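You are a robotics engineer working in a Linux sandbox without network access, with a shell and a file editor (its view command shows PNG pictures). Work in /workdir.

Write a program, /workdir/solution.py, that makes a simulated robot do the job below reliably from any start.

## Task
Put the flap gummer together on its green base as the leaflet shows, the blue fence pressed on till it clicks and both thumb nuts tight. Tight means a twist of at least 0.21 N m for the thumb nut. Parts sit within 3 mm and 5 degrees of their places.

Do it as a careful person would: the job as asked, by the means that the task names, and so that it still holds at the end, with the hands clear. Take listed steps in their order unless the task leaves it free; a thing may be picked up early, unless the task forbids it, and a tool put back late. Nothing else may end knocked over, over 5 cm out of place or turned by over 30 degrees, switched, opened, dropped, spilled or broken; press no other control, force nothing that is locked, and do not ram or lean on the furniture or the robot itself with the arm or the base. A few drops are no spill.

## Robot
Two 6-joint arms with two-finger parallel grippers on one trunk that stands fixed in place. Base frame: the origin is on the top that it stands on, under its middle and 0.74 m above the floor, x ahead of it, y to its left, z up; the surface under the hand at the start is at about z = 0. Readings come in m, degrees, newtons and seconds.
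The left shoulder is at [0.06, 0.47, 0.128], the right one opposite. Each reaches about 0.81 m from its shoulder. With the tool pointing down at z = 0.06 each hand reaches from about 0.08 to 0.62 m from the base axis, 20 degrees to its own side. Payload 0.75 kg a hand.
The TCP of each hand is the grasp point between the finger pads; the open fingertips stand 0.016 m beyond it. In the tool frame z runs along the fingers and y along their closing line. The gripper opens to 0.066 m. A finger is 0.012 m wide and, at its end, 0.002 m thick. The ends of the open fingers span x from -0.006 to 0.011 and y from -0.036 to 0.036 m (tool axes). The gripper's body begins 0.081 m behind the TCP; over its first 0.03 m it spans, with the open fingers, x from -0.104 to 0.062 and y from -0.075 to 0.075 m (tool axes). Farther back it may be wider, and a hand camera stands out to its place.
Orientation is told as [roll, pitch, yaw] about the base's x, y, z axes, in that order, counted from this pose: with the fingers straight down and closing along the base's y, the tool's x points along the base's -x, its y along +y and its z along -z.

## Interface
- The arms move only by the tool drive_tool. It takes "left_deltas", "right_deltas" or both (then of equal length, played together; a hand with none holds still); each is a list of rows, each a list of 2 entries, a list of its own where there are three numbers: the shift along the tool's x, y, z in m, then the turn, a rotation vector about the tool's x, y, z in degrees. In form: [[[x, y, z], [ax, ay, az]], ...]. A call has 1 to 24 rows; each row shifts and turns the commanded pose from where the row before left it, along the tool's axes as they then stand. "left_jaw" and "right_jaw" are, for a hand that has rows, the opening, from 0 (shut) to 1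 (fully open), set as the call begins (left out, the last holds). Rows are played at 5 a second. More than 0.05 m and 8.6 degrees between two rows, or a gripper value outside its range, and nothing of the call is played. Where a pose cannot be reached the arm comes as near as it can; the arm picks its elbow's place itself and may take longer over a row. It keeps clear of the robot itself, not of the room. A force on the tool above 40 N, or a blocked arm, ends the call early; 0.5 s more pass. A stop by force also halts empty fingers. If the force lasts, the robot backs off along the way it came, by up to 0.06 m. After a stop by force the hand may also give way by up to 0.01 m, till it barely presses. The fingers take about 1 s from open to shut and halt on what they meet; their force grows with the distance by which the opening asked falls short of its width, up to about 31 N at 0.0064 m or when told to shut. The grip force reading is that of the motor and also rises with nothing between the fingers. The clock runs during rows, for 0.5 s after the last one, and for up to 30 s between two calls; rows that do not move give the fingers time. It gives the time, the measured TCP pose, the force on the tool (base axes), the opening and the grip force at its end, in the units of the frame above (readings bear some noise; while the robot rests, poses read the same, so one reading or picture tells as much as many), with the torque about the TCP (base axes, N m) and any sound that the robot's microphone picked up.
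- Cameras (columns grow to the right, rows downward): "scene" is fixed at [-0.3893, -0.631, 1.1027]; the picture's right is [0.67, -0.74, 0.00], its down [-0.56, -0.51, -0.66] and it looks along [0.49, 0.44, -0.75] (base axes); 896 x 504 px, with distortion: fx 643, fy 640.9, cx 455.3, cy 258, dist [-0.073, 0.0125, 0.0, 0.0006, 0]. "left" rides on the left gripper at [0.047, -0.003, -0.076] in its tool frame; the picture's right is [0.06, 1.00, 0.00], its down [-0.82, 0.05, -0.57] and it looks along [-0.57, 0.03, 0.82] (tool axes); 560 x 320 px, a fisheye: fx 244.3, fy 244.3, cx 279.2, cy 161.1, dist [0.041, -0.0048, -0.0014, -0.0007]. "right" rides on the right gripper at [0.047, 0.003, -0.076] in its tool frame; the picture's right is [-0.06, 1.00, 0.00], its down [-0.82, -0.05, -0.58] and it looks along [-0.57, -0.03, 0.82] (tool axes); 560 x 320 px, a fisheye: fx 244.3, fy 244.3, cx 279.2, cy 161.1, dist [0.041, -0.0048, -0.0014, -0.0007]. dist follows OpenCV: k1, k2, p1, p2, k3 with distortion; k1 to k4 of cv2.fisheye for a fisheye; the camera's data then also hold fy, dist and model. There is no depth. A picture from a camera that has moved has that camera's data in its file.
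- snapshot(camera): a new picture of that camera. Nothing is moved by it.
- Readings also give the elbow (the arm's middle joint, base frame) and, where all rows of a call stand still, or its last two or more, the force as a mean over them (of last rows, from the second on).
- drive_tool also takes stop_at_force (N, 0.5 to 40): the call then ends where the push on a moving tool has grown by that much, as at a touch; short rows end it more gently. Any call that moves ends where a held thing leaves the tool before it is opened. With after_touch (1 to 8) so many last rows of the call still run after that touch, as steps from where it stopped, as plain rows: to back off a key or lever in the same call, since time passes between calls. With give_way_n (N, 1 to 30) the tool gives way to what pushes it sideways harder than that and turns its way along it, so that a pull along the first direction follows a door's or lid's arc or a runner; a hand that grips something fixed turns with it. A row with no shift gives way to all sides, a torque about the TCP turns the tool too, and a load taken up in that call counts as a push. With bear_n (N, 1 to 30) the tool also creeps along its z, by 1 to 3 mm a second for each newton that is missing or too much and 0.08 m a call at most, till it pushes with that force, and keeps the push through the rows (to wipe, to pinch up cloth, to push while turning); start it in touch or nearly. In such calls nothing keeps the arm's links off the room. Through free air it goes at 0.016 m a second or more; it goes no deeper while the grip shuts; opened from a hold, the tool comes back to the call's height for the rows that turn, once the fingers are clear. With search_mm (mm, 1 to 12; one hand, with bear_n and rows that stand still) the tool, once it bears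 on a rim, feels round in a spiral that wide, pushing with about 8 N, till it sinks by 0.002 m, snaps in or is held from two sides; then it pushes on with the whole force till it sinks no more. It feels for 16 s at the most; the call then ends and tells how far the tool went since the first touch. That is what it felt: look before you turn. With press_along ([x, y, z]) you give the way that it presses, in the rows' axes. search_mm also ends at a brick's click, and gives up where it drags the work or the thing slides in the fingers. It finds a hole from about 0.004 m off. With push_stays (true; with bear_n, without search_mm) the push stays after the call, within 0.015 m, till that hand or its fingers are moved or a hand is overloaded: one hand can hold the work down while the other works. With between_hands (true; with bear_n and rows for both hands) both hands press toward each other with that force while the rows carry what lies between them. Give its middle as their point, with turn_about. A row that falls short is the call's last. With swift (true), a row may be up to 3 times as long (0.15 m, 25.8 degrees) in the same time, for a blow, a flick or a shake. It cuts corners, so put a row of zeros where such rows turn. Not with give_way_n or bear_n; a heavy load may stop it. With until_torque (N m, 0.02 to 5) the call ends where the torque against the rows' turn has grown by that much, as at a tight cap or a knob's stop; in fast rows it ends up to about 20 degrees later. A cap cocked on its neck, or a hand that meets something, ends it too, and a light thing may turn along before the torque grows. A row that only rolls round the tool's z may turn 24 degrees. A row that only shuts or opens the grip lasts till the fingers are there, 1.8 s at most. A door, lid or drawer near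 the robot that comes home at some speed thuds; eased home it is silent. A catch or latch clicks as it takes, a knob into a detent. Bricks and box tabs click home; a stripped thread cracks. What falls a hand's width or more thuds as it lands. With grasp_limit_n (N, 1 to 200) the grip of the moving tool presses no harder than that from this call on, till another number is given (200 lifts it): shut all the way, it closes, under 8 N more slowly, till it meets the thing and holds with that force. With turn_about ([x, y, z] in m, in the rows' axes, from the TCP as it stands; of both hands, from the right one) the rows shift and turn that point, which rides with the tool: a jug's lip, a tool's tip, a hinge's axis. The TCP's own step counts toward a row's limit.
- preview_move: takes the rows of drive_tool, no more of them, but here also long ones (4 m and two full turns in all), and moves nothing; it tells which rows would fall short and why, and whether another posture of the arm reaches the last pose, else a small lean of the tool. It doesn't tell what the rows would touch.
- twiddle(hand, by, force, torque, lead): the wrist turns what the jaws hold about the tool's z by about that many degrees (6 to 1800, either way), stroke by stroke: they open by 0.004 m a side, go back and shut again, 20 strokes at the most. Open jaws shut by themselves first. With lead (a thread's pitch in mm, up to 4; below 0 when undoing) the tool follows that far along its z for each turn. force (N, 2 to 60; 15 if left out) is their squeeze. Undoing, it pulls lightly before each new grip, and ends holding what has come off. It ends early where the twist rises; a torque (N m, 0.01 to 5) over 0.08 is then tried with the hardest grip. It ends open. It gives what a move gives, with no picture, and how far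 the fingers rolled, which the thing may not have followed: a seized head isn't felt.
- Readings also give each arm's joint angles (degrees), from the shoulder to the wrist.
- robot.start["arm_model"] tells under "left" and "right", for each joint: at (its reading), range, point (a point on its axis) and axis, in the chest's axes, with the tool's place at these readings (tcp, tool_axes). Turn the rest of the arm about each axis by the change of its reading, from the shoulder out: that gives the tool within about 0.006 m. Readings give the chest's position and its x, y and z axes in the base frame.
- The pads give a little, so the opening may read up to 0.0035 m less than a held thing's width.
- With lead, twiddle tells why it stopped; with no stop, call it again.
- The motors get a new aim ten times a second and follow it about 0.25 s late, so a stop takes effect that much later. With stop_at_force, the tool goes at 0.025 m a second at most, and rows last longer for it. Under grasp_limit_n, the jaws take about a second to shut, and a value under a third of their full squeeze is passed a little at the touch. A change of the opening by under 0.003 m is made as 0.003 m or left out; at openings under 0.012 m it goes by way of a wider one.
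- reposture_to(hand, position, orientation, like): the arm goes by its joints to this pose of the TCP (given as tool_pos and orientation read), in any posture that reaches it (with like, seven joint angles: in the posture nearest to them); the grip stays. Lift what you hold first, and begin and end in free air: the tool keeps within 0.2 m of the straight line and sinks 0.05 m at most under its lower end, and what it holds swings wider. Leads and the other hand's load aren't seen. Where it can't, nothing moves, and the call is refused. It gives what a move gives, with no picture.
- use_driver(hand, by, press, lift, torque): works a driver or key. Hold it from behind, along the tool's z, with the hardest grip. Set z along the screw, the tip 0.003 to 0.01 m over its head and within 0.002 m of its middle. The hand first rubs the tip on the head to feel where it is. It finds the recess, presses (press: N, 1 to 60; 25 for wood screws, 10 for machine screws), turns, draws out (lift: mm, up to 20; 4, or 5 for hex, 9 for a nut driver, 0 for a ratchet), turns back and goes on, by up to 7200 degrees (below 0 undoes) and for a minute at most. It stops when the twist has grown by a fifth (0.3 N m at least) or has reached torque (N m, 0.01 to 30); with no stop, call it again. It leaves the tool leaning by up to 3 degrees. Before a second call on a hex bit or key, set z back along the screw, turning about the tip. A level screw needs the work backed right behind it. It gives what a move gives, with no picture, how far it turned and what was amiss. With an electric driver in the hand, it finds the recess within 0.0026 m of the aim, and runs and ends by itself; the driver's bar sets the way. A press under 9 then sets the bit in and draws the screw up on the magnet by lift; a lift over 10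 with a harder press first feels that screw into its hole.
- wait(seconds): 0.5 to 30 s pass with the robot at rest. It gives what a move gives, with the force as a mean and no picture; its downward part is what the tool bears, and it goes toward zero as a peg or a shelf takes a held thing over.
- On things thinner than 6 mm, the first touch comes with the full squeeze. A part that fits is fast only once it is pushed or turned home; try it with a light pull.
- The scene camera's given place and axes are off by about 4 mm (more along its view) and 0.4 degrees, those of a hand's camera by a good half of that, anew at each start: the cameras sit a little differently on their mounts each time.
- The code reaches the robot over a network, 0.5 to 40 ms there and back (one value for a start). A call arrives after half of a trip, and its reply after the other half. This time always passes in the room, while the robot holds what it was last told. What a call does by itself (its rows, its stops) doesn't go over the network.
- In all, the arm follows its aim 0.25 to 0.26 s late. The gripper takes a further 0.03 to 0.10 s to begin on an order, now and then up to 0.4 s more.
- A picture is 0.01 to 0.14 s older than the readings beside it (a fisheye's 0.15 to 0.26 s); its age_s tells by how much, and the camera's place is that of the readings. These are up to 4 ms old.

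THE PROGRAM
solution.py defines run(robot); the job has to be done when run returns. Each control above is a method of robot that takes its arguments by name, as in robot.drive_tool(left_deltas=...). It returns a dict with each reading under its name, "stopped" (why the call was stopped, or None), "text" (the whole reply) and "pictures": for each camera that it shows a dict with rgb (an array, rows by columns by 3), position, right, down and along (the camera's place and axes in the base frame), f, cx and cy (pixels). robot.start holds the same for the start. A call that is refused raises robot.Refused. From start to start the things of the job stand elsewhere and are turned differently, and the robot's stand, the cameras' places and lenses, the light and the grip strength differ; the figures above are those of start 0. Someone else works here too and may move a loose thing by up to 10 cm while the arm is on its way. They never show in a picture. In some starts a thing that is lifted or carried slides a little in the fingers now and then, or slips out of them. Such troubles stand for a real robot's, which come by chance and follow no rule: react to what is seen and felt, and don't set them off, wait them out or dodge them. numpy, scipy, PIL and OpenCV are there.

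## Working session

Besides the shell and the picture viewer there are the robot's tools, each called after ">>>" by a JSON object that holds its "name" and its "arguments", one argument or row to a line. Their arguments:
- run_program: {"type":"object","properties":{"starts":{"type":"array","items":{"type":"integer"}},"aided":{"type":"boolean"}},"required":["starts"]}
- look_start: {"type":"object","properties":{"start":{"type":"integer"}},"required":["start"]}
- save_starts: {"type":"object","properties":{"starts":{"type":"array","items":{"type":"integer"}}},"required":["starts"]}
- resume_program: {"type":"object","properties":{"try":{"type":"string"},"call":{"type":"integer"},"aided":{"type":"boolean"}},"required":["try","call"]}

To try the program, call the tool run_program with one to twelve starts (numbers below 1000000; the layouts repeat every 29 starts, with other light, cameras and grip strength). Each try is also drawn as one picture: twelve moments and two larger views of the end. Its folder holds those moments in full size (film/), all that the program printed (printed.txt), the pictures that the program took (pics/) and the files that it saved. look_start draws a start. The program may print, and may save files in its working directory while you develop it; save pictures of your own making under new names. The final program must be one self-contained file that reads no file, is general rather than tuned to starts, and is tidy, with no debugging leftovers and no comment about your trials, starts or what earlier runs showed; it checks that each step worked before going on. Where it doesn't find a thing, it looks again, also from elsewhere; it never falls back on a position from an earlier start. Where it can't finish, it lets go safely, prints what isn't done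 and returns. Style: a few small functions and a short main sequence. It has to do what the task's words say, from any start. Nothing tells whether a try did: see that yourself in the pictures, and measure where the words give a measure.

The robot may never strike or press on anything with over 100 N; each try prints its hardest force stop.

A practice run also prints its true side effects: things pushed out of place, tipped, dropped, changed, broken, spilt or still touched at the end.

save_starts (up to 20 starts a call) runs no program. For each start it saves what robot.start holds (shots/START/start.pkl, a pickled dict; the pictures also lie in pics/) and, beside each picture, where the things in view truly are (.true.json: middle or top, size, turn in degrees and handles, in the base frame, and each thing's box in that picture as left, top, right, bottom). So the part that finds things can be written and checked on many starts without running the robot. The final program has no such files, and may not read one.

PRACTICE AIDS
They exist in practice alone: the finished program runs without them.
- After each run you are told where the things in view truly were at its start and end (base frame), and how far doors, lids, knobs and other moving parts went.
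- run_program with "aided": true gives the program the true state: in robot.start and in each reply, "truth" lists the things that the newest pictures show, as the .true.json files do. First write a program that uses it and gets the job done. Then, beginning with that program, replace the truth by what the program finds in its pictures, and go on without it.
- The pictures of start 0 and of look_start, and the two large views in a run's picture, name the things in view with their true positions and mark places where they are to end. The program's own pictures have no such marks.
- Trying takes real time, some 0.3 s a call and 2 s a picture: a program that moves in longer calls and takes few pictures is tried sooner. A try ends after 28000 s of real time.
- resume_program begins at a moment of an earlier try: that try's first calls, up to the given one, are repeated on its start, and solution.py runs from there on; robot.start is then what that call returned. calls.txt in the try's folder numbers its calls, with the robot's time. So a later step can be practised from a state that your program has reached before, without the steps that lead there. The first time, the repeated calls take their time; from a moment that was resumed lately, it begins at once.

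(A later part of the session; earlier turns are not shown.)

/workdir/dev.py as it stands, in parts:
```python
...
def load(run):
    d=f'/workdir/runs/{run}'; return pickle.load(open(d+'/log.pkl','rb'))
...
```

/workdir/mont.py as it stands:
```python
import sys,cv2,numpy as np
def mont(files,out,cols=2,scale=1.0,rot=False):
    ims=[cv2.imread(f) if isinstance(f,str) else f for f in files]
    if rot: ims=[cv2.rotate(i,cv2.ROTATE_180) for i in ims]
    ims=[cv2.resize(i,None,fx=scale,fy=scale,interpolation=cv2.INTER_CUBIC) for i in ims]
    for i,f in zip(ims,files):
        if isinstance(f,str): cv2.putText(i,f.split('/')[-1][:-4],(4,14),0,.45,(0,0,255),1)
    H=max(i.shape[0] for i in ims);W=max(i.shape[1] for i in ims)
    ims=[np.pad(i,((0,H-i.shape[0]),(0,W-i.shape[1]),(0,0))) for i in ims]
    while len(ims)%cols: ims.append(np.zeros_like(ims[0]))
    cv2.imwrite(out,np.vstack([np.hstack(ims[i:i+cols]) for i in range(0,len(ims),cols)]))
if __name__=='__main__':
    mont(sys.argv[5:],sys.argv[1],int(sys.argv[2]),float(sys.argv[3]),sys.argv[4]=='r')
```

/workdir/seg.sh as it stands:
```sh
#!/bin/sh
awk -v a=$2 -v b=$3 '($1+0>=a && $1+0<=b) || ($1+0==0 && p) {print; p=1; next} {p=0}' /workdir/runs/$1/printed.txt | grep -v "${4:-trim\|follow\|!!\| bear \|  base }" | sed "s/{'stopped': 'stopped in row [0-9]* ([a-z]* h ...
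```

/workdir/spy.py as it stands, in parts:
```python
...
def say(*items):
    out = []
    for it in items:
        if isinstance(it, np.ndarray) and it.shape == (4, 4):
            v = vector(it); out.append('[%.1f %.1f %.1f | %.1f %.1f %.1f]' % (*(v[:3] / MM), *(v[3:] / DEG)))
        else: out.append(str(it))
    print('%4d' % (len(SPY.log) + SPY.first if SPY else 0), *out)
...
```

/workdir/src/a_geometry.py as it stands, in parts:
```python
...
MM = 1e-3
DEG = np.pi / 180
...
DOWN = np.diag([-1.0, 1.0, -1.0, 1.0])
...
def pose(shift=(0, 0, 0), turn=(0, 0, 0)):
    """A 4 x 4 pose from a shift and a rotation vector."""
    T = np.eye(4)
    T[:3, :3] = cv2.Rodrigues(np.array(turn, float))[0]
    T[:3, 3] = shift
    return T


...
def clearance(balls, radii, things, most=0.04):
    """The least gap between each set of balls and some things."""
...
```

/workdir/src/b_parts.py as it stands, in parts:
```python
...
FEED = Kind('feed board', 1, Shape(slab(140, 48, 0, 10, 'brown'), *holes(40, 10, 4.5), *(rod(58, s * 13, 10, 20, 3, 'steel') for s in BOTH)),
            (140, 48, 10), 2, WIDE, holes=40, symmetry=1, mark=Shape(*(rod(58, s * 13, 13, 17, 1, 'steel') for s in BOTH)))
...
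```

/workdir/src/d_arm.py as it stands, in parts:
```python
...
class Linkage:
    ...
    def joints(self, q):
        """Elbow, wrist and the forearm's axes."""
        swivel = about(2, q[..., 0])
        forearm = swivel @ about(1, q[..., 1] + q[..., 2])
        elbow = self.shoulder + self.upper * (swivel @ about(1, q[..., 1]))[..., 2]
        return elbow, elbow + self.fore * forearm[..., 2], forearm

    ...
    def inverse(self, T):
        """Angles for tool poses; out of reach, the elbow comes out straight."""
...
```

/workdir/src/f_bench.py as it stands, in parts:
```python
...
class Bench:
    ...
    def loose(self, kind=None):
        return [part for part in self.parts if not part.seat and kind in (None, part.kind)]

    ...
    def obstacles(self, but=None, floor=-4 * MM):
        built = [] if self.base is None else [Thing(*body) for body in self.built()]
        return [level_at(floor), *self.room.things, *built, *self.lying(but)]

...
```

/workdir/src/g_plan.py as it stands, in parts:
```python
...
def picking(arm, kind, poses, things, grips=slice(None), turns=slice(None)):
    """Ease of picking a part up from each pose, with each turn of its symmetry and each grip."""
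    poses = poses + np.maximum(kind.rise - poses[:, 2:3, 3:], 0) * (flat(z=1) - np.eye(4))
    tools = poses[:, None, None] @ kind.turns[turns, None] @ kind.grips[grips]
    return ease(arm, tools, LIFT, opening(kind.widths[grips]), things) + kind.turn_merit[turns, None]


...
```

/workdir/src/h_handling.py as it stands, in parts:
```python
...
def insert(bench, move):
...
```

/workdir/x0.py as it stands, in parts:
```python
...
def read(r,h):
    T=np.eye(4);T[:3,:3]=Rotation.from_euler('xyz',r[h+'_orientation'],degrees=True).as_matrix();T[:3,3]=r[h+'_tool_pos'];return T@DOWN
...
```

```bash
cd /workdir && python - <<'EOF'
from dev import *
rows=pickle.load(open('/workdir/leadrows.pkl','rb')); D=180/np.pi
q,mv,d,last=(np.array([r[k] for r in rows]) for k in (3,4,5,6))
up,fo=np.sin(q[:,1,None]),np.sin(q[:,1,None]+q[:,2,None])
ld=np.array([0, 0.49, 0.12, 0, 0, 0]) - up * [0, 0.95, 0, 0, 0, 0] - fo * [0, 1.08, 0.77, 0, 0, 0]
fr=np.array([0.24, 0.4, 0.48, 0.12, 0.17, 0.28]) + abs(up) * [0, 0.53, 0, 0, 0, 0]
res=d*D-ld-np.sign(last)*fr
good=(abs(last)*D>0.3)&(np.sign(last)==np.sign(mv))&(abs(mv)*D>1)
age=np.zeros(len(rows)); cur=None
for i,r in enumerate(rows):
    if cur!=r[0]: cur=r[0]; st,log=load(cur)
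    k=0
    for name,kw,_ in log[r[2]-1::-1]:
        if name=='reposture_to' and kw['hand']==r[1]: break
        k+=len(kw.get(r[1]+'_deltas',[]))
    age[i]=k
for lo,hi in((0,20),(20,50),(50,100),(100,200),(200,300),(300,500),(500,2000)):
    m=(age>=lo)&(age<hi)
    print(lo,hi,m.sum(),' '.join('%5.2f±%.2f(%3d)'%(np.median(res[m&good[:,j],j]),res[m&good[:,j],j].std(),(m&good[:,j]).sum()) if (m&good[:,j]).any() else ' '*15 for j in range(6)))
st,log=load('023_start16')
for n,(name,kw,r) in enumerate(log[:40],1):
    if name=='reposture_to': print(n,kw,{k:v for k,v in r.items() if k in('right_tool_pos','right_orientation','text','stopped')})
EOF
```

```text
0 20 84 -0.03±0.15( 47) -0.02±0.20( 57)  0.03±0.32( 74) -0.02±0.17( 18) -0.01±0.25( 79)  0.06±0.16( 53)
20 50 333 -0.03±0.18(134) -0.07±0.23(244)  0.00±0.30(284) -0.04±0.20( 58)  0.05±0.24(275)  0.00±0.23(210)
50 100 435  0.01±0.20(169) -0.06±0.24(294)  0.06±0.35(352) -0.13±0.16( 41)  0.04±0.24(305)  0.02±0.23(229)
100 200 529 -0.02±0.19(255) -0.05±0.26(385) -0.00±0.38(440)  0.05±0.20( 50)  0.09±0.32(377)  0.01±0.24(309)
200 300 419 -0.00±0.23(132) -0.02±0.27(312) -0.05±0.44(364) -0.01±0.23( 72)  0.08±0.37(342) -0.05±0.24(196)
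300 500 382  0.03±0.21( 80) -0.06±0.34(256) -0.11±0.45(317)  0.01±0.21( 78)  0.10±0.35(313) -0.03±0.30(173)
500 2000 163  0.04±0.34( 40) -0.06±0.40(106) -0.24±0.58(141)  0.02±0.26( 21)  0.13±0.43(131) -0.02±0.34( 67)
1 {'hand': 'right', 'position': [0.2800311888939278, -0.06526523746282042, 0.27846953363600346], 'orientation': [0.5026488322714491, -0.28262222884222654, 0.30436642836381606], 'like': [61.5, 25.2, 0.0, 47.1, 0.1, 109.0, 61.1]} {'stopped': None, 'text': 't: 1.3\nleft_tool_pos: [0.3107, 0.1679, 0.267]\nleft_orientation: [1.0, 1.0, -0.2]\nleft_contact_force: [-2.5, 2.7, -1.4]\nleft_wrist_torque: [-0.01, -0.08, 0.03]\nleft_width: 0.066\nleft_grasp_force: 0.0\nleft_joint angles: [50.2, 8.2, 0.0, 72.2, 0.2, 101.1, 50.0]\nleft_elbow: [0.125, 0.392, 0.4162]\nright_tool_pos: [0.2813, -0.0627, 0.2653]\nright_orientation: [-1.0, 0.5, 0.3]\nright_contact_force: [2.9, 7.0, 3.0]\nright_wrist_torque: [-0.02, 0.01, -0.04]\nright_width: 0.066\nright_grasp_force: 0.1\nright_joint angles: [61.5, 25.2, 0.0, 47.2, 0.1, 108.8, 61.1]\nright_elbow: [0.1471, -0.3099, 0.374]\nchest position: [-0.0001, 0.0, 0.128]\nchest axes: [[1.0, 0.0, 0.0], [0.0, 1.0, 0.0], [0.0, 0.0, 1.0]]', 'right_tool_pos': [0.2813, -0.0627, 0.2653], 'right_orientation': [-1.0, 0.5, 0.3]}
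3 {'hand': 'left', 'position': [0.31072479561021554, 0.16843159288985932, 0.27661943474424266], 'orientation': [-0.3321404015143263, -0.23295250277964574, -0.20648267599796943], 'like': [50.2, 8.2, 0.0, 72.2, 0.0, 100.9, 50.0]} {'stopped': None, 'text': 't: 5.0\nleft_tool_pos: [0.3108, 0.1677, 0.2672]\nleft_orientation: [0.9, 1.0, -0.2]\nleft_contact_force: [1.2, -1.5, 0.3]\nleft_wrist_torque: [0.08, -0.01, -0.01]\nleft_width: 0.066\nleft_grasp_force: 0.1\nleft_joint angles: [50.2, 8.2, 0.0, 72.1, 0.2, 101.1, 50.0]\nleft_elbow: [0.125, 0.392, 0.4162]\nright_tool_pos: [0.3293, -0.4081, 0.2498]\nright_orientation: [0.2, -0.1, -44.3]\nright_contact_force: [3.2, 1.2, 1.6]\nright_wrist_torque: [0.01, 0.08, -0.09]\nright_width: 0.066\nright_grasp_force: 0.1\nright_joint angles: [13.0, -15.7, 0.0, 102.5, 0.0, 92.9, 57.2]\nright_elbow: [0.0369, -0.475, 0.433]\nchest position: [-0.0001, 0.0, 0.128]\nchest axes: [[1.0, 0.0, 0.0], [0.0, 1.0, 0.0], [0.0, 0.0, 1.0]]', 'right_tool_pos': [0.3293, -0.4081, 0.2498], 'right_orientation': [0.2, -0.1, -44.3]}
```

```bash
cd /workdir && ./seg.sh 023_start18 569 580 trim; ./seg.sh 023_start18 619 665 trim; python show.py 023_start18 622 624 626 682
```

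```text
 569    base 0.91 262 [0.2 0.2 -1.1 | 0.0 -0.3 -0.1]
 569   check base 0.91 part 1.00 0.92 172 [-1.1 -1.0 -1.8 | 0.1 -0.4 0.1]
 569 MOVE thumb nut right score -17.2 relay grip [2.5 0.0 20.6 | 31.3 0.0 177.3] from [112.7 -8.3 0.0 | 0.0 0.0 129.6] to [430.4 34.2 0.0 | -0.0 -0.0 -166.5]
 572    follow 0.79 0.87 70 [0.8 1.1 -3.9 | 0.1 0.0 -0.4]
 574    follow 0.66 0.82 73 [-0.4 0.4 0.7 | -0.2 0.1 0.0]
 576    follow 0.73 0.81 74 [-1.8 -1.7 1.5 | -0.7 0.4 -0.1]
 578    grasp miss [1.4 0.7 0.6 | 0.8 -2.0 -0.2]
 579    width 29.8 [2.2 0.0 0.4 | -0.0 -1.8 0.0]
 619    base 0.76 658 [0.6 -0.1 -0.3 | -0.1 0.0 -0.2]
 619   check base 0.76 part 0.87 0.73 83 [-0.1 -0.2 0.7 | -0.2 -0.2 0.8]
 619 MOVE thumb nut right score -20.9 relay grip [-7.5 0.0 17.8 | 0.0 -54.0 0.0] from [-27.8 -189.8 -0.0 | 0.0 0.0 -0.2] to [393.5 -52.7 0.0 | 0.0 0.0 94.0]
 623    follow 0.90 0.90 48 [-1.0 -0.8 -2.1 | -0.0 -0.5 -0.2]
 625    follow 0.84 0.73 92 [3.0 -1.0 1.5 | -0.1 -0.8 2.7]
 627    follow 0.47 0.65 53 [1.0 -0.1 1.1 | 0.0 -0.3 0.9]
 627    follow 0.46 0.65 53 [0.9 -0.1 1.1 | 0.0 -0.2 1.1]
the thumb nut is not where it was
 634 MOVE thumb nut right score -20.8 relay grip [7.5 0.0 17.8 | 81.7 0.0 160.4] from [-26.0 -191.0 0.0 | 0.0 0.0 0.1] to [300.0 -169.6 0.0 | 0.0 0.0 -22.2]
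 636    follow 0.85 0.91 48 [-4.1 0.2 -2.3 | -0.0 -0.4 -0.4]
 638    follow 0.79 0.74 90 [4.5 -0.4 2.3 | 0.1 -0.7 2.4]
 640    follow 0.44 0.66 53 [1.7 -0.4 0.3 | -0.0 -0.0 0.6]
 640    follow 0.45 0.66 54 [1.7 -0.4 0.4 | -0.0 -0.0 0.1]
the thumb nut is not where it was
 645 MOVE thumb nut right score -20.8 relay grip [-7.5 0.0 17.8 | 0.0 -54.0 0.0] from [-25.4 -191.0 0.0 | 0.0 0.0 0.0] to [285.0 -174.4 0.0 | 0.0 0.0 111.0]
 647    follow 0.84 0.91 50 [-3.8 0.2 -2.1 | -0.1 -0.6 -0.3]
 649    follow 0.85 0.72 95 [3.9 -0.3 2.0 | -0.1 -0.7 2.7]
 651    follow 0.49 0.65 57 [1.4 -0.1 0.4 | 0.1 0.0 0.8]
 651    follow 0.49 0.66 58 [1.4 -0.1 0.4 | 0.1 -0.0 0.9]
the thumb nut is not where it was
 656 MOVE thumb nut right score -20.3 relay grip [6.8 0.0 18.7 | 73.2 0.0 164.4] from [-24.5 -191.7 0.0 | 0.0 0.0 -0.4] to [392.9 -48.2 0.0 | 0.0 0.0 -78.8]
 658    follow 0.86 0.92 56 [-2.6 0.7 -0.7 | -0.1 -0.4 -0.3]
 660    follow 0.87 0.78 92 [-0.7 0.3 -0.1 | 0.0 -0.7 1.5]
the right arm stopped: row 2 (row 2: the arm would meet the robot's body; short by 0.003 m and 0.0 degrees)
 665 MOVE thumb nut right score -21.0 relay grip [7.5 0.0 17.8 | 81.7 0.0 160.4] from [-27.8 -190.7 -0.8 | 0.0 0.0 0.8] to [393.0 -53.2 0.0 | 0.0 0.0 -82.8]Traceback (most recent call last):
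  File "/workdir/show.py", line 32, in <module>
    im=R.picture(int(x)-first,3 if crop else 1.7,refit); ims.append(cv2.resize(im[250:850,480:1200],None,fx=.8,fy=.8) if crop else im)
  File "/workdir/show.py", line 17, in picture
    v=s.view(n); best={}
  File "/workdir/show.py", line 8, in view
    name,kw,r=s.log[n-1]; side=kw['camera']; f=s.at(n)[0]
                               ~~^^^^^^^^^^
KeyError: 'camera'
```

View /workdir/v/a.png

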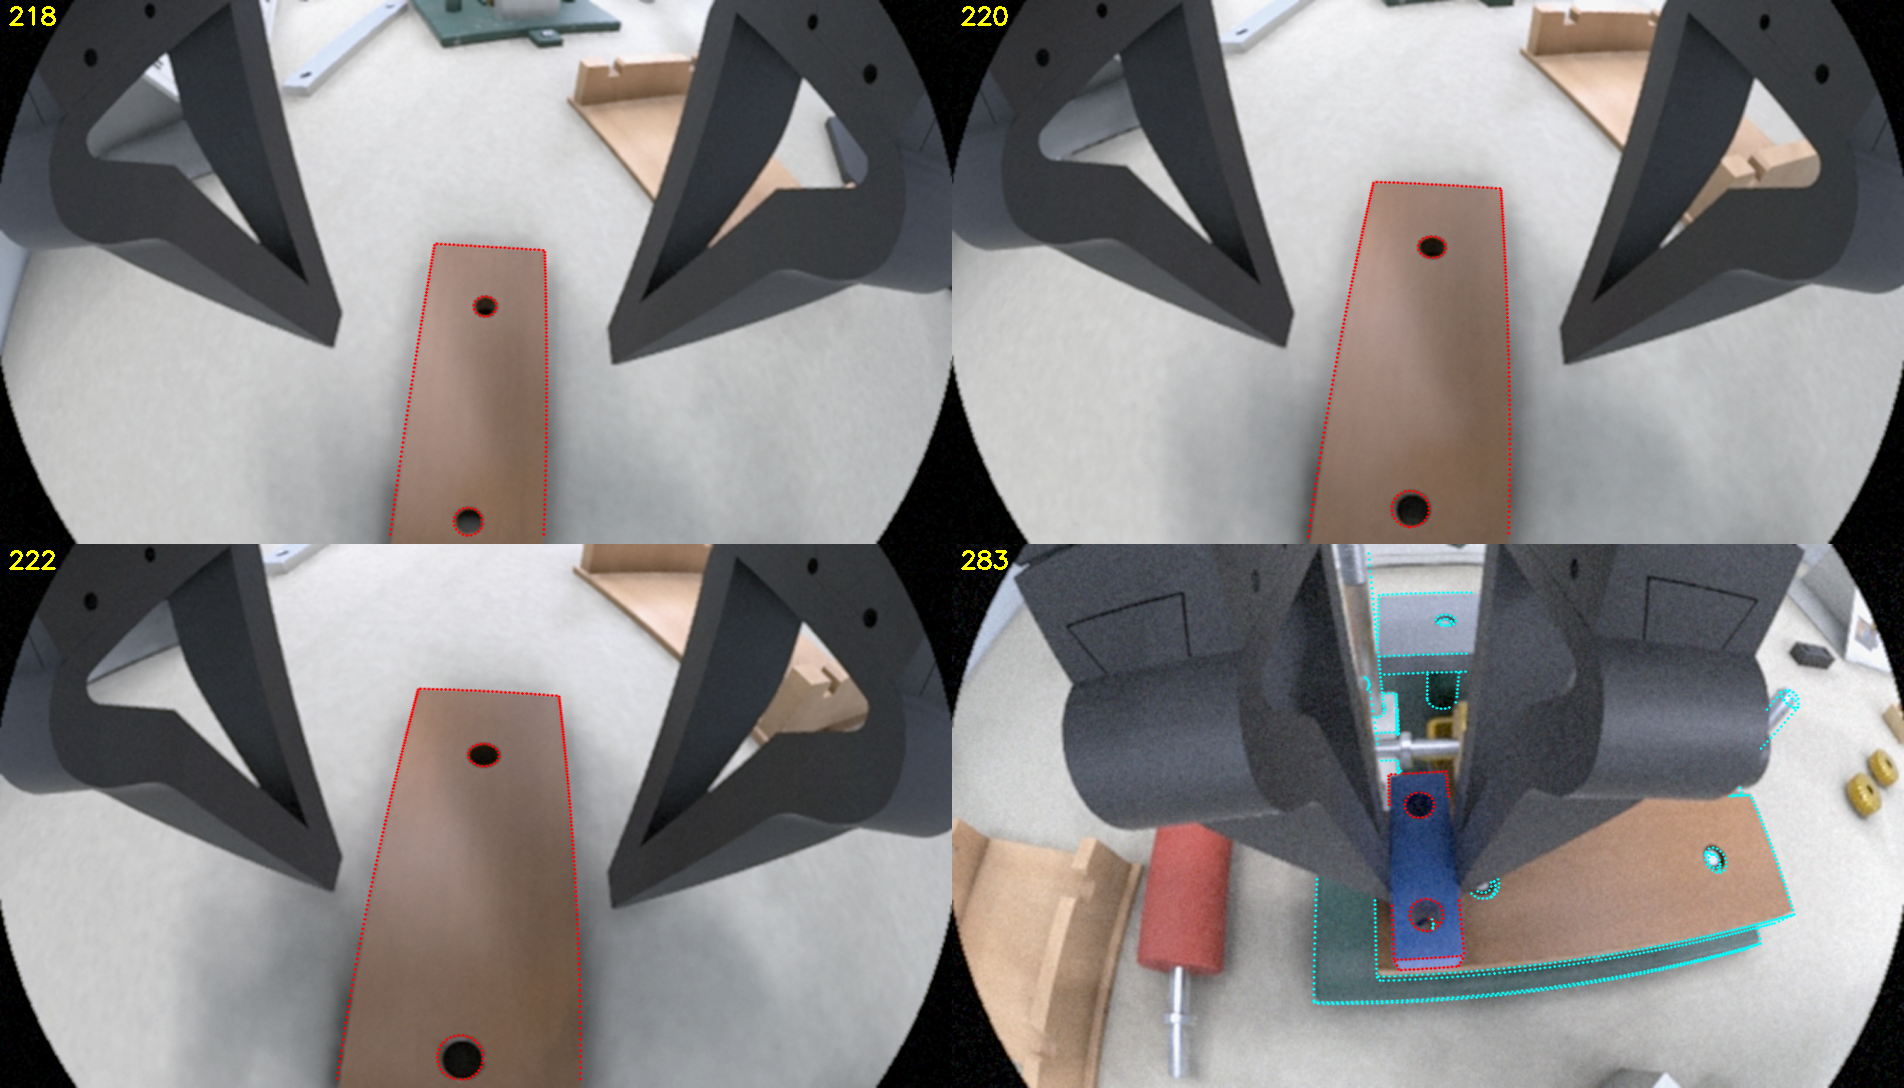

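```bash
cd /workdir && python show.py 023_start18 623 625 627 682 && python - <<'EOF'
import cv2
im=cv2.imread('/workdir/v/a.png'); cv2.imwrite('/workdir/v/a.png',cv2.resize(im,None,fx=.75,fy=.75,interpolation=cv2.INTER_AREA))
EOF
```

```text
(no output)
```

View /workdir/v/a.png

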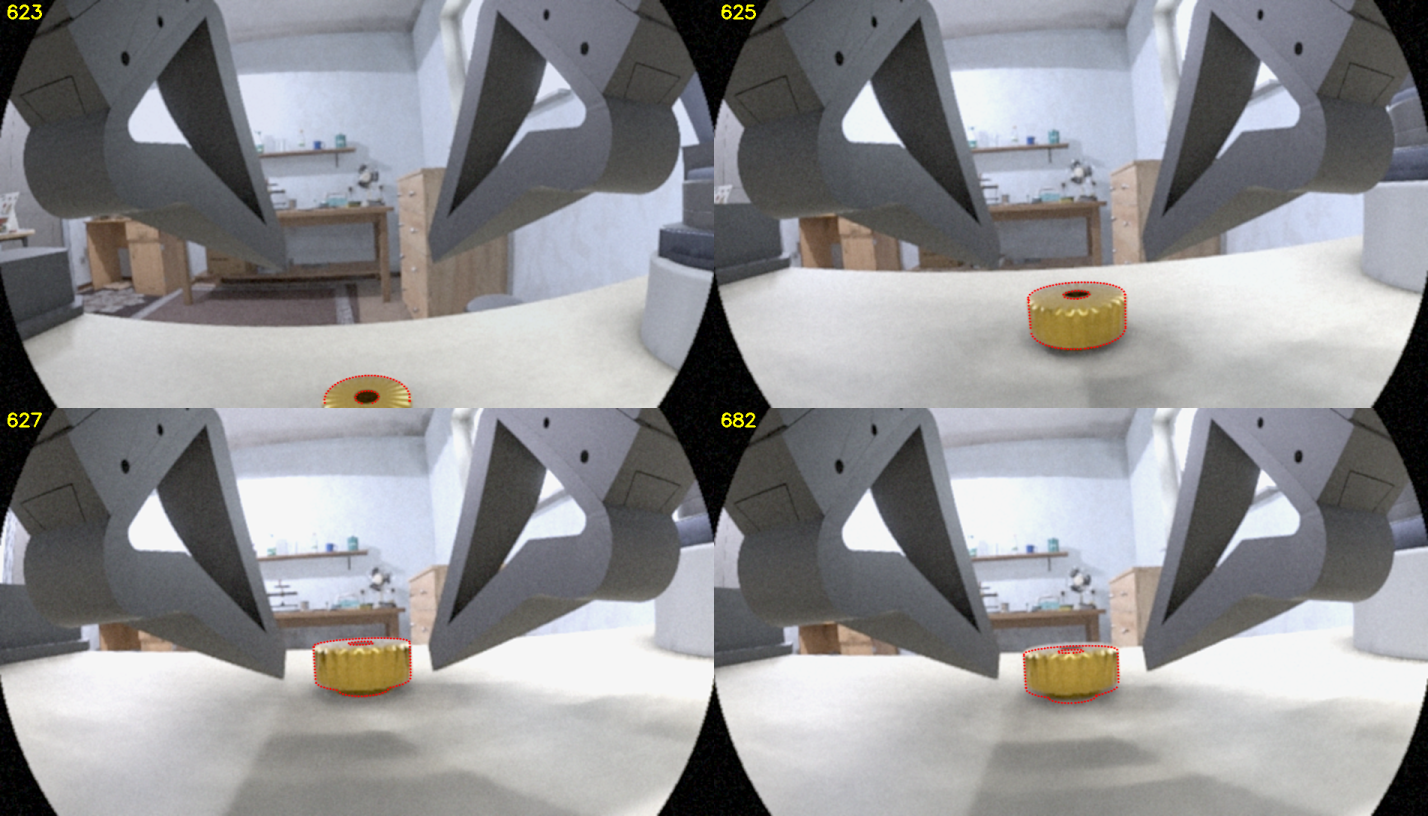

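```bash
cd /workdir && python why.py 023_start3 4; cp v/a.png v/w1.png; python why.py 023_start10 9; cp v/a.png v/w2.png; ls runs/023_start10/film | head -3; python - <<'EOF'
import cv2,numpy as np,glob
a=[cv2.imread(f'/workdir/v/w{i}.png') for i in (1,2)]
b=[cv2.imread(sorted(glob.glob(f'/workdir/runs/023_start{s}/pics/*scene.png')+glob.glob(f'/workdir/shots/{s}/pics/*scene.png'))[0]) for s in (3,10)]
im=np.vstack([np.hstack([cv2.resize(x,(896,518)) for x in a]),np.hstack(b)]); cv2.imwrite('/workdir/v/a.png',im)
EOF
```

```text
corner [0.75  0.645] sheets [(array([ 0.475, -0.565]), -2), (array([0.56 , 0.005]), -3)]
   0 feed board [68.1 269.8 0.0 | 0.0 0.0 85.6]
left [ 1.4 -0.7  0.4 -3.7  0.9  1.5  0.4] all -inf none -13.2
   blocked by 7 None [0.75  0.645 0.   ] -inf
right [ 0.4 -0.5  0.8 -1.3 -0.2  0.6  0.5] all -inf none -inf
corner [0.7   0.745] sheets [(array([ 0.42, -0.46]), -2), (array([0.49, 0.13]), 2)]
   0 rubber roller [555.8 355.1 18.1 | 0.1 -1.1 7.0]
left [-0.5  0.2 -0.2 -0.2 -0.6  0.5 -0.1] all -inf none -0.0
   blocked by 9 None [0.49 0.13 0.  ] -inf
right [ 0.3  0.  -0.  -2.7  1.9  1.8 -0. ] all -inf none -inf
00_0s.png
01_33s.png
02_57s.png
```

View /workdir/v/a.png

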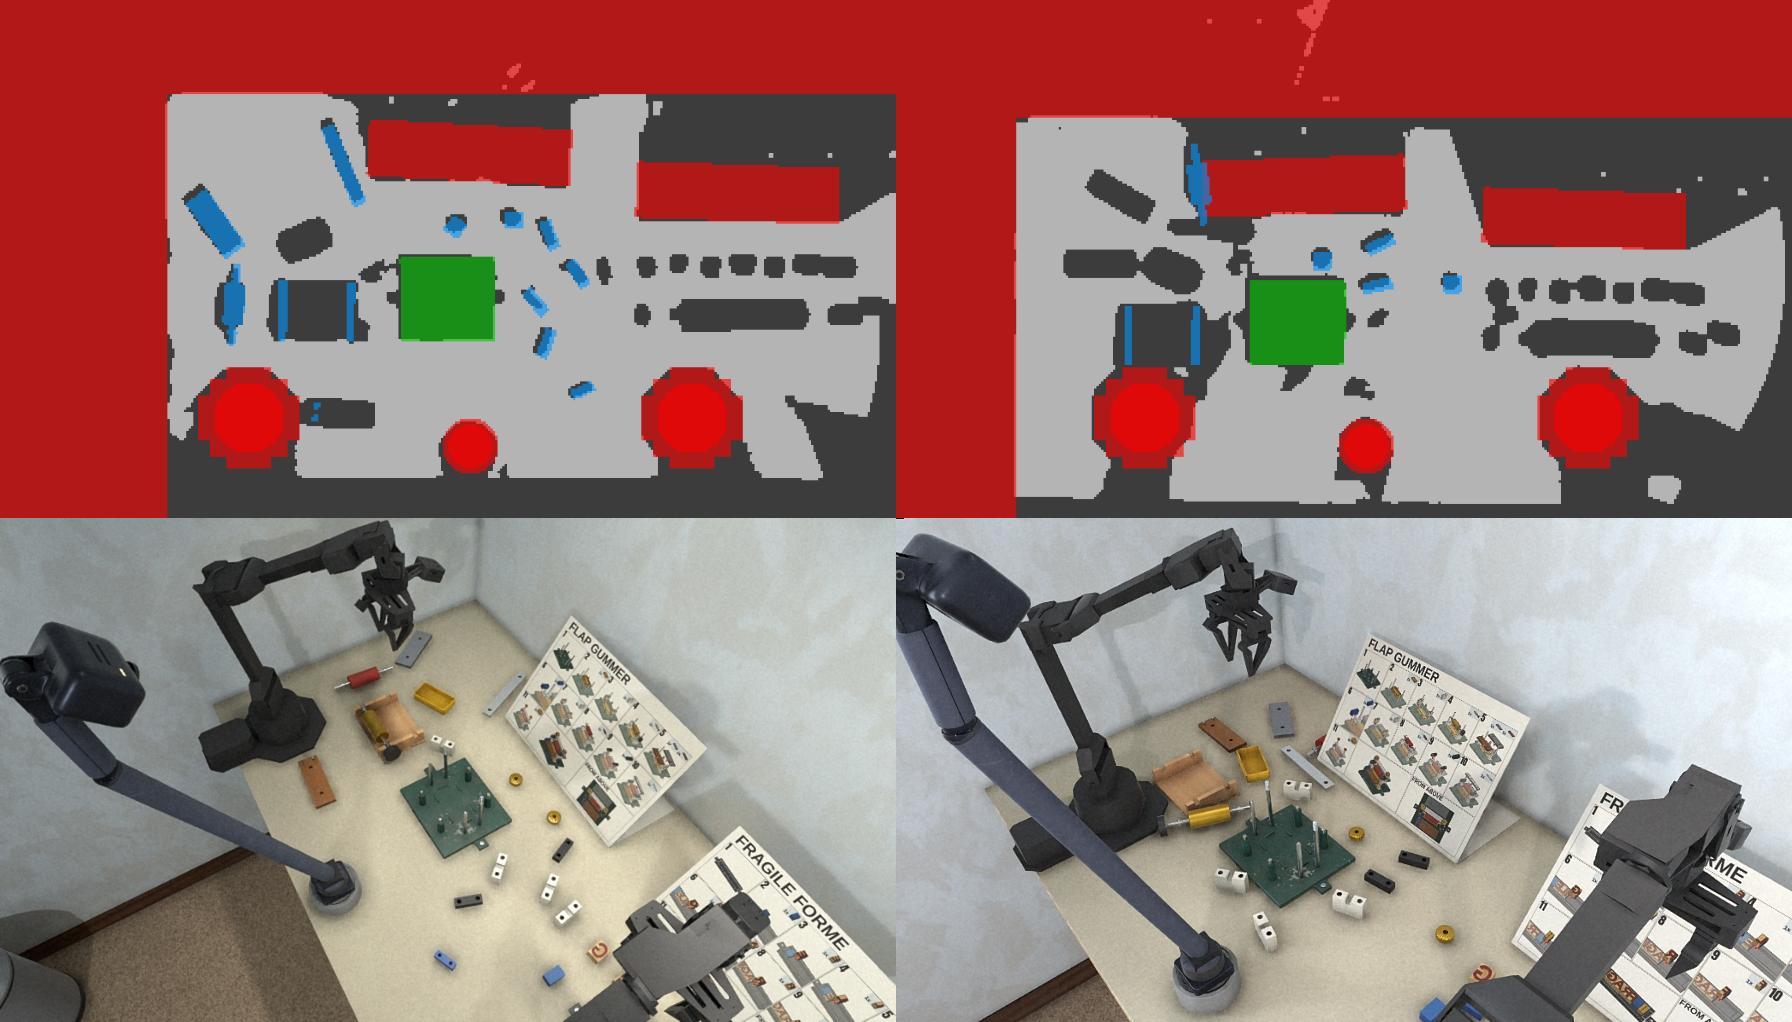

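```bash
cd /workdir && cat > t1.py <<'EOF'
exec(open('why.py').read().split("if __name__")[0])
b,start=load('023_start3',4); part=b.loose(FEED)[0]; arm=b.arms[0]; things=b.obstacles(part)
print(start['arm_model']['left']['range'])
sc=picking(arm,FEED,part.pose[None],things[:1])[0,0]+FEED.merit
for g in np.argsort(-sc)[:6]:
    if np.isfinite(sc[g]):
        q=arm.inverse(part.pose@FEED.grips[g]); say('%.1f'%sc[g],FEED.grips[g]@DOWN,(q/DEG).round(),(arm.clearance(q[None],0.066,[things[8]])/MM).round(), arm.joints(q)[0].round(3))
EOF
python t1.py; python - <<'EOF'
import pickle,cv2,numpy as np,sys
sys.path.insert(0,'/workdir')
from mont import mont
st,log=pickle.load(open('/workdir/runs/023_start10/log.pkl','rb'))
ims=[]
for n,(name,kw,r) in enumerate(log,1):
    if name=='snapshot' and n>350 and len(ims)<6:
        im=cv2.rotate(cv2.resize(r['pictures'][kw['camera']]['rgb'][...,::-1],None,fx=1.15,fy=1.15,interpolation=cv2.INTER_CUBIC),cv2.ROTATE_180); cv2.putText(im,str(n),(8,24),0,.8,(0,255,255),2); ims.append(im)
mont(ims,'/workdir/v/a.png',3)
EOF
```

```text
[[-175.0, 175.0], [-104.0, 70.0], [0.0, 0.0], [2.0, 178.0], [-175.0, 175.0], [-105.0, 126.0], [-175.0, 175.0]]
   0 -13.2 [15.6 -1.4 22.2 | -31.0 11.5 -175.6] [-71. -16. 152. -28.  32.  44.] [-2.] [0.032 0.551 0.422]
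   0 -13.5 [22.2 -0.5 17.8 | 3.9 27.0 0.9] [ -71.  -22.  158.  -35.   24. -128.] [-26.] [0.024 0.578 0.412]
   0 -13.5 [21.2 -1.1 20.2 | 7.4 20.0 1.3] [ -70.  -17.  153.  -28.   32. -135.] [-5.] [0.03  0.555 0.421]
   0 -13.8 [35.2 -1.2 20.5 | 7.5 13.0 0.9] [ -72.  -17.  150.  -19.   38. -144.] [-4.] [0.032 0.553 0.421]
   0 -14.6 [29.3 -1.4 21.8 | -20.2 11.6 -177.6] [-72. -15. 149. -19.  38.  35.] [1.] [0.035 0.548 0.423]
   0 -15.0 [1.9 -1.3 22.3 | -41.5 11.3 -173.0] [-70. -16. 154. -43.  25.  59.] [1.] [0.032 0.548 0.423]
```

View /workdir/v/a.png

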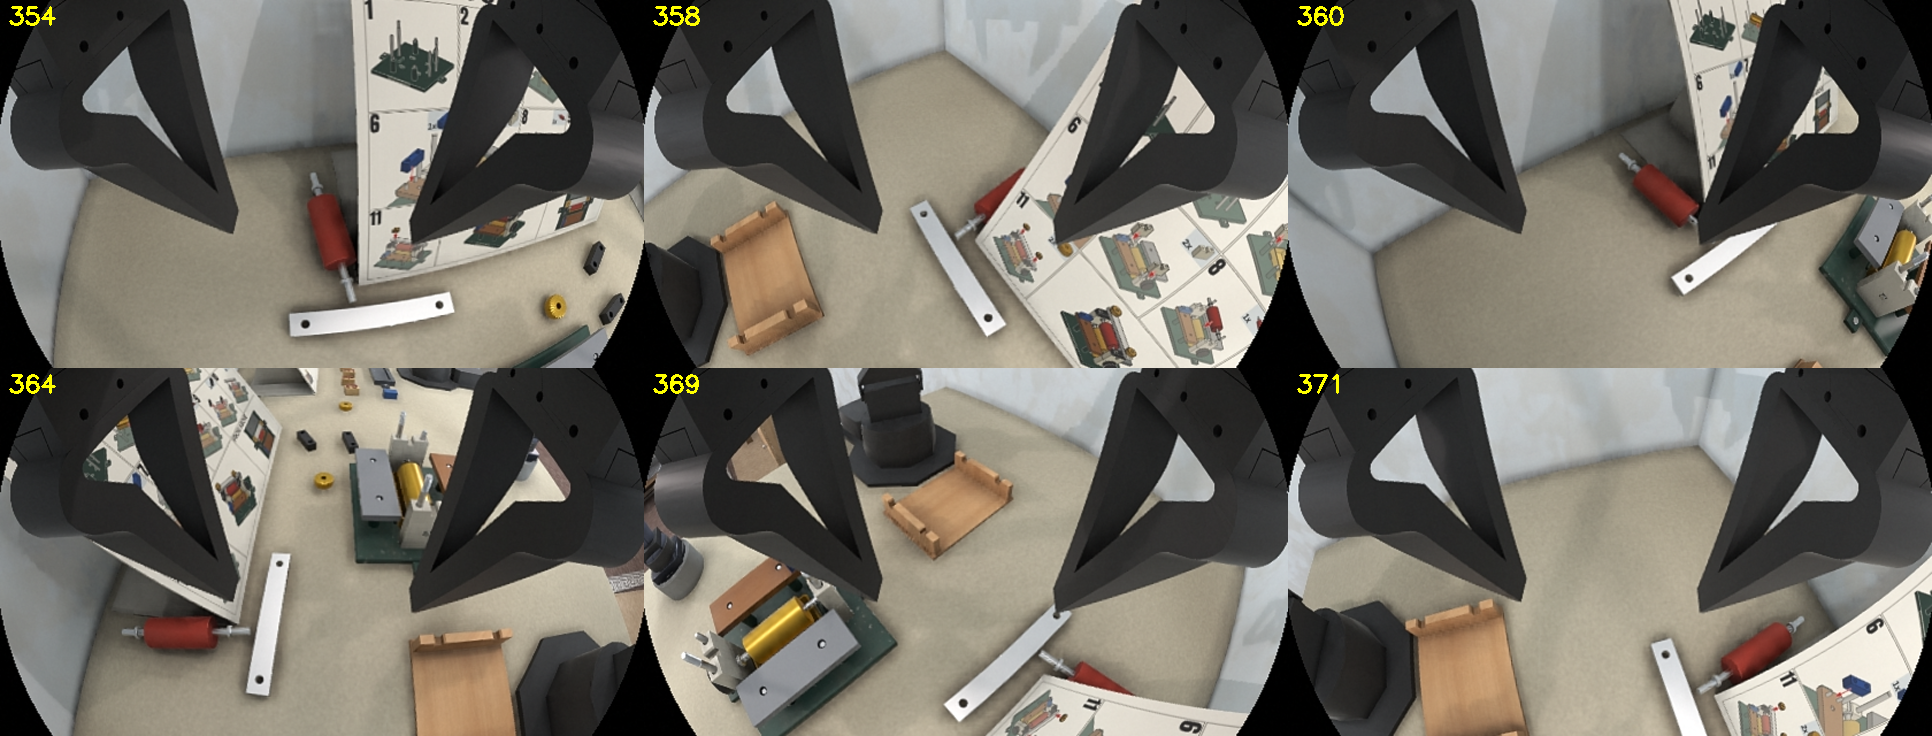

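```bash
cd /workdir && ls *.py *.md *.txt 2>/dev/null | tr '\n' ' '; echo; grep -l "preview_move" *.py runs/*/calls.txt; for r in 004_start2 005_start0 006_start27 007_start0; do echo == $r; cut -c1-250 runs/$r/printed.txt | head -30; done
```

```text
cal0.py cal1.py dev.py diag.py ed.py geo0.py heldshow.py heldtest.py ins.py jl.py lag.py lag2.py leadfit.py lib0.py mont.py nutfit.py nutfit2.py nutfit3.py nutlog.py o1.txt o2.txt reg.py resume.py show.py simplan.py solution.py spy.py state.py t.py t1.py tl.py waytest.py waytest2.py why.py x0.py x1.py x2.py x3.py x4.py x5.py xnut.py 
lag.py
x3.py
runs/009_start0/calls.txt
runs/011_start0/calls.txt
runs/021_start0/calls.txt
== 004_start2
['Refused', 'start']
[{'name': 'paste pan', 'centre': [0.418, 0.527, 0.011], 'size': [0.1, 0.052, 0.022], 'yaw': 76.0, 'tilt': 0, 'foot_top_z': [0.0, 0.022]}, {'name': 'bearing block', 'centre': [0.1, 0.014, 0.018], 'size': [0.018, 0.056, 0.036], 'yaw': -91.0, 'tilt': 0,
left cmd [0.35 0.25 0.27] [0. 0. 0.] got [0.3453 0.2497 0.2659] [0.8, 0.6, -0.2] F [-4.4, 1.9, -2.9] None t 1.7
1.1510648727416992 t: 1.7
left_tool_pos: [0.3453, 0.2497, 0.2659]
left_orientation: [0.8, 0.6, -0.2]
left_contact_force: [-4.4, 1.9, -2.9]
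left_wrist_torque: [0.0, 0.1, -0.03]
left_width: 0.066
left_grasp_force: 0.0
left_joint angles: [37.8, 1.3, 0.0, 81.2, -0.2, 98.5, 37.5]
left_elbow: [0.1131, 0.4289, 0.4271]
right_tool_pos: [0.3003, -0.4703, 0.3241]
right_orientation: [-0.1, 1.0, -0.2]
right_contact_force: [-0.7, 0.3, -1.2]
right_wrist_torque: [-0.03, -0.05, -0.04]
right_width: 0.066
right_grasp_force: 0.2
right_joint angles: [0.0, -19.1, 0.0, 91.0, -0.1, 109.0, 0.2]
right_elbow: [0.018, -0.4701, 0.4309]
left joints allow a turn about the tool's z of: [210.0, -130.0]
chest position: [-0.0, 0.0, 0.128]
chest axes: [[1.0, 0.0, 0.0], [0.0, 1.0, 0.0], [0.0, 0.0, 1.0]] dict_keys([])
left cmd [0.35 0.25 0.27] [0. 0. 0.] got [0.3461 0.2493 0.2661] [0.8, 0.5, -0.1] F [-3.5, 3.9, -3.0] None t 2.4
left cmd [0.35 0.25 0.27] [0. 0. 0.] got [0.3462 0.2492 0.2662] [0.8, 0.5, -0.1] F [-3.1, 3.5, -2.5] None t 3.1
left cmd [0.35 0.25 0.27] [0. 0. 0.] got [0.3463 0.2491 0.2663] [0.8, 0.5, -0.1] F [-3.0, 2.8, -1.7] None t 3.9
left cmd [0.4  0.12 0.25] [  0. -20.   0.] got [0.3971 0.1205 0.2453] [1.4, -19.7, -0.4] F [-3.5, 5.4, -2.5] None t 5.4
1.66123628616333 taken
left cmd [0.48 0.2  0.25] [  0. -20.   0.] got [0.4819 0.2018 0.2472] [1.0, -19.8, 0.2] F [-4.9, 4.1, -3.7] None t 6.7
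0.8215596675872803 taken
== 005_start0
left cmd [0.25 0.42 0.27] [0. 0. 0.] got [0.2488 0.4204 0.2699] [-0.8, -0.4, 0.2] F [2.2, -1.2, 2.1] None t 2.4
right cmd [0.2788 0.02   0.1719] [ 0. 19.  0.] got [0.2811 0.0093 0.1794] [0.1, 17.4, 0.1] F [-2.1, -3.6, 0.2] None t 4.3
right cmd [0.2289 0.02   0.1417] [ 0. -4.  0.] got [0.2291 0.0216 0.1283] [-1.3, -3.5, 0.4] F [3.8, 10.2, 2.0] None t 5.9
right cmd [0.2791 0.0191 0.1719] [ 0. 19. 45.] got [0.2586 0.018  0.1649] [-2.3, 10.1, 26.8] F [-2.3, -3.7, 0.5] None t 7.4
right cmd [ 0.2439 -0.0161  0.1417] [ 0. -4. 45.] got [ 0.2468 -0.0174  0.1348] [0.1, -3.5, 44.9] F [3.2, 7.0, 1.0] None t 9.1
right cmd [0.28   0.0188 0.1719] [ 0. 19. 90.] got [0.2654 0.0062 0.1662] [-2.1, 11.8, 76.2] F [-3.2, -6.5, -0.6] None t 10.8
right cmd [ 0.28   -0.0311  0.1417] [ 0. -4. 90.] got [ 0.2812 -0.0276  0.1339] [0.3, -3.4, 89.8] F [2.9, 7.1, 0.9] None t 12.5
right cmd [0.2809 0.0191 0.1719] [  0.  19. 135.] got [0.281  0.0151 0.18  ] [-1.2, 18.1, 133.7] F [-0.3, -0.3, 0.7] None t 14.8
right cmd [ 0.3161 -0.0161  0.1417] [  0.  -4. 135.] got [ 0.3158 -0.0162  0.1323] [1.1, -3.4, 135.0] F [5.6, 9.2, 0.3] None t 16.5
right cmd [0.2791 0.0208 0.1719] [  0.  19. -40.] got [0.281  0.019  0.1723] [0.3, 19.2, -39.6] F [5.0, 8.1, 1.3] None t 21.9
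right cmd [0.2409 0.0528 0.1417] [ -0.  -4. -40.] got [0.237  0.0524 0.152 ] [0.6, -3.6, -39.8] F [-3.0, -10.2, -3.0] None t 23.5
right cmd [ 0.28 -0.05  0.25] [0. 0. 0.] got [ 0.282  -0.049   0.2429] [-0.3, -0.1, -0.5] F [3.8, 7.8, 4.7] None t 25.1
right cmd [ 0.2679 -0.04    0.1414] [0. 9. 0.] got [ 0.2655 -0.0393  0.1518] [0.9, 8.4, 0.4] F [0.1, 0.5, 2.8] None t 26.6
right cmd [0.2679 0.07   0.1414] [0. 9. 0.] got [0.2692 0.042  0.1375] [-0.7, 9.4, 0.1] F [-2.6, -5.6, -1.2] None t 28.0
right cmd [0.3179 0.02   0.1414] [0. 9. 0.] got [0.3175 0.0202 0.1332] [-0.2, 9.5, -0.5] F [2.9, 3.6, 0.1] None t 29.3
right cmd [0.2179 0.02   0.1414] [0. 9. 0.] got [0.2171 0.022  0.1418] [-0.5, 8.7, 0.7] F [4.5, 10.5, 1.4] None t 30.9
right cmd [ 0.28 -0.05  0.25] [0. 0. 0.] got [ 0.2789 -0.0527  0.2468] [0.1, 0.5, -0.7] F [-0.4, -1.1, -2.7] None t 32.2
right cmd [ 0.245 -0.04   0.112] [  0. -21.   0.] got [ 0.2491 -0.0378  0.1245] [1.4, -21.7, -0.3] F [-0.1, 2.1, 1.8] None t 34.0
right cmd [ 0.268  -0.0728  0.112 ] [  0. -21.  70.] got [ 0.2556 -0.0725  0.1129] [0.5, -20.3, 70.1] F [-6.2, -5.5, 7.5] None t 36.7
right cmd [ 0.25 -0.2   0.2 ] [0. 0. 0.] got [ 0.2561 -0.2006  0.1911] [-0.3, 0.1, 0.5] F [-0.2, -0.6, -2.7] None t 39.3
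right cmd [ 0.2015 -0.2089  0.0574] [-0. 19. 14.] got [ 0.2059 -0.2041  0.0638] [1.1, 17.4, 13.5] F [-0.2, 0.8, 2.7] None t 41.0
right cmd [ 0.1957 -0.2217  0.0568] [  0. -11. 104.] got [ 0.1944 -0.2228  0.0553] [0.7, -10.4, 104.1] F [2.1, 3.6, -0.2] None t 44.4
right cmd [ 0.113  -0.2171  0.0468] [  0. -11.  90.] got [ 0.1197 -0.2142  0.0518] [-0.7, -12.2, 90.0] F [3.2, 2.7, 5.3] None t 45.9
right cmd [ 0.3004 -0.335   0.0431] [ 0. 14.  0.] got [ 0.2892 -0.3384  0.0373] [-0.3, 15.0, 0.9] F [-3.8, -1.8, -0.1] None t 49.3
right cmd [ 0.3755 -0.379   0.0437] [0. 4. 0.] got [ 0.3751 -0.3771  0.0433] [-0.1, 4.4, -0.9] F [-4.2, -0.1, 0.7] None t 50.8
right cmd [ 0.4275 -0.218   0.0437] [0. 4. 0.] got [ 0.4317 -0.2238  0.0447] [-0.4, 3.9, -0.2] F [-5.3, -3.0, -1.5] None t 52.8
right cmd [ 0.3  -0.45  0.27] [0. 0. 0.] got [ 0.2999 -0.4478  0.2627] [0.5, 0.8, 0.1] F [-0.4, 1.5, -2.6] None t 55.1
left cmd [0.3959 0.2205 0.0628] [  0.  14. -10.] got [0.3919 0.2232 0.0599] [0.3, 14.4, -9.8] F [-4.9, 3.7, 0.3] None t 57.9
left cmd [0.3736 0.2244 0.059 ] [  0. -11. -10.] got [0.3766 0.2241 0.0557] [0.0, -10.4, -10.2] F [4.6, -3.3, -1.6] None t 59.7
left cmd [0.3766 0.2241 0.1357] [  0.  -10.4 -10.2] got [0.3754 0.2267 0.1317] [0.6, -10.0, -9.8] F [0.9, 0.9, -3.3] None t 60.6
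== 006_start27
{'paste pan': {'name': 'paste pan', 'centre': [0.433, 0.287, 0.011], 'size': [0.1, 0.052, 0.022], 'yaw': -97.0, 'tilt': 0, 'foot_top_z': [0.0, 0.022]}, 'bearing block': {'name': 'bearing block', 'centre': [0.126, 0.032, 0.018], 'size': [0.018, 0.056,
right cmd [ 0.25 -0.3   0.25] [0. 0. 0.] got [ 0.2519 -0.2972  0.2528] [0.2, -0.1, 0.2] F [2.0, 2.9, 2.3] None t 1.6
right cmd [ 0.2  -0.2   0.12] [0. 0. 0.] got [ 0.2004 -0.203   0.1225] [0.8, -0.6, 0.0] F [0.1, 0.0, 1.9] None t 3.1
right cmd [ 0.2004 -0.203   0.1225] [ 0.8 -0.6  0. ] got [ 0.2001 -0.2032  0.121 ] [0.5, -0.4, -0.1] F [1.0, -1.2, 1.1] None t 4.7
right cmd [ 0.2001 -0.2032  0.121 ] [ 0.5 -0.4 -0.1] got [ 0.1999 -0.2033  0.1207] [0.4, -0.5, -0.2] F [1.3, -0.3, 2.1] None t 6.4
right cmd [ 0.1999 -0.2033  0.1207] [ 0.4 -0.5 -0.2] got [ 0.1997 -0.2034  0.1205] [0.4, -0.5, -0.2] F [1.3, 0.1, 1.6] None t 8.2
right cmd [ 0.1997 -0.2034  0.1205] [ 0.4 -0.5 -0.2] got [ 0.1996 -0.2035  0.1203] [0.3, -0.5, -0.3] F [0.9, -0.3, 0.8] None t 10.0
right cmd [ 0.1996 -0.2035  0.1203] [ 0.3 -0.5 -0.3] got [ 0.1995 -0.2036  0.1201] [0.3, -0.5, -0.3] F [0.1, -1.2, 0.5] None t 11.8
right cmd [ 0.3  -0.4   0.25] [0. 0. 0.] got [ 0.2944 -0.3977  0.2429] [0.1, 0.9, -0.3] F [-1.8, 0.4, -1.9] None t 13.7
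left cmd [0.36 0.3  0.26] [0. 0. 0.] got [0.3627 0.2981 0.2582] [0.0, 0.4, 0.3] F [4.7, -3.1, 2.6] None t 15.3
left cmd [0.455 0.215 0.165] [  0. -35.   0.] got [0.4532 0.217  0.1693] [-0.9, -35.5, 0.3] F [1.1, 0.2, 1.8] None t 17.2
left cmd [0.45 0.15 0.11] [  0. -35.   0.] got [0.4476 0.154  0.1056] [0.7, -34.4, -0.4] F [-3.8, 4.1, 0.7] None t 18.8
left cmd [0.47 0.13 0.2 ] [  0. -35.   0.] got [0.4695 0.1303 0.2006] [-0.1, -35.2, 0.5] F [-4.4, 5.5, -1.9] None t 20.3
left cmd [0.47 0.05 0.2 ] [  0. -35.   0.] got [0.4694 0.0466 0.2001] [0.0, -35.2, -0.2] F [-6.4, 8.0, -1.9] None t 21.9
left cmd [0.45 0.03 0.11] [  0. -35.   0.] got [0.4496 0.0296 0.1148] [0.0, -35.2, -0.2] F [1.3, -1.2, 2.8] None t 23.5
left cmd [0.36 0.3  0.22] [0. 0. 0.] got [0.3633 0.2971 0.2156] [-0.1, 0.0, -0.1] F [4.4, -2.4, 0.4] None t 25.6
left cmd [0.433 0.287 0.15 ] [  0.   0. -97.] got [0.4275 0.2893 0.1514] [-0.5, 0.0, -96.7] F [-4.6, 1.6, -1.6] None t 28.8
left cmd [0.435  0.3034 0.0917] [  0.   4. -97.] got [0.4395 0.3013 0.0968] [0.6, 3.5, -97.7] F [0.4, -0.4, 2.3] None t 30.1
left cmd [0.433 0.287 0.15 ] [  0.   0. -97.] got [0.4313 0.2919 0.1349] [-1.3, 1.1, -96.5] F [0.5, 0.6, -3.1] None t 31.1
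left cmd [0.433 0.287 0.15 ] [ 0.  0. -7.] got [0.434  0.2862 0.1509] [-0.2, 0.6, -7.3] F [0.1, 0.8, -2.6] None t 34.0
left cmd [0.4166 0.289  0.0917] [ 0.  4. -7.] got [0.4206 0.2876 0.1054] [-0.8, 1.7, -6.8] F [1.3, 0.1, 2.4] None t 35.4
left cmd [0.3843 0.293  0.0771] [ -0. -21.  -7.] got [0.3837 0.2927 0.0716] [0.7, -20.0, -7.0] F [4.5, -2.3, -0.5] None t 36.9
left cmd [0.433 0.287 0.15 ] [ 0.  0. -7.] got [0.4294 0.2859 0.1484] [-0.2, -0.5, -7.1] F [-4.1, 1.3, -1.4] None t 38.1
left cmd [0.63  0.398 0.15 ] [  0.   0. -93.] got [0.6152 0.3863 0.1537] [-0.2, -0.5, -85.6] F [-4.6, 0.5, -0.5] None t 40.9
left cmd [0.6309 0.4145 0.0907] [  0.   4. -93.] got [0.6318 0.4124 0.076 ] [-1.7, 3.7, -93.3] F [4.3, -0.5, -1.3] None t 42.4
left cmd [0.63  0.398 0.15 ] [  0.   0. -93.] got [0.6241 0.4066 0.1245] [-1.3, 1.8, -93.4] F [-14.8, 2.3, -2.8] None t 43.3
left cmd [0.63  0.398 0.15 ] [ 0.  0. -3.] got [0.6232 0.4053 0.1305] [-0.4, 1.5, -78.4] F [-20.8, 2.2, -4.8] None t 44.5
left cmd [0.6135 0.3989 0.0907] [ 0.  4. -3.] got [0.6157 0.4007 0.0873] [0.1, 3.6, -2.7] F [5.9, -0.7, 0.1] None t 47.5
left cmd [0.581  0.4006 0.0761] [  0. -21.  -3.] got [0.5822 0.4008 0.0779] [-0.5, -21.2, -2.7] F [6.8, -1.3, -0.7] None t 49.3
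left cmd [0.63  0.398 0.15 ] [ 0.  0. -3.] got [0.6246 0.394  0.1541] [0.2, -2.5, -3.2] F [-6.6, -0.1, -0.7] None t 50.5
== 007_start0
```

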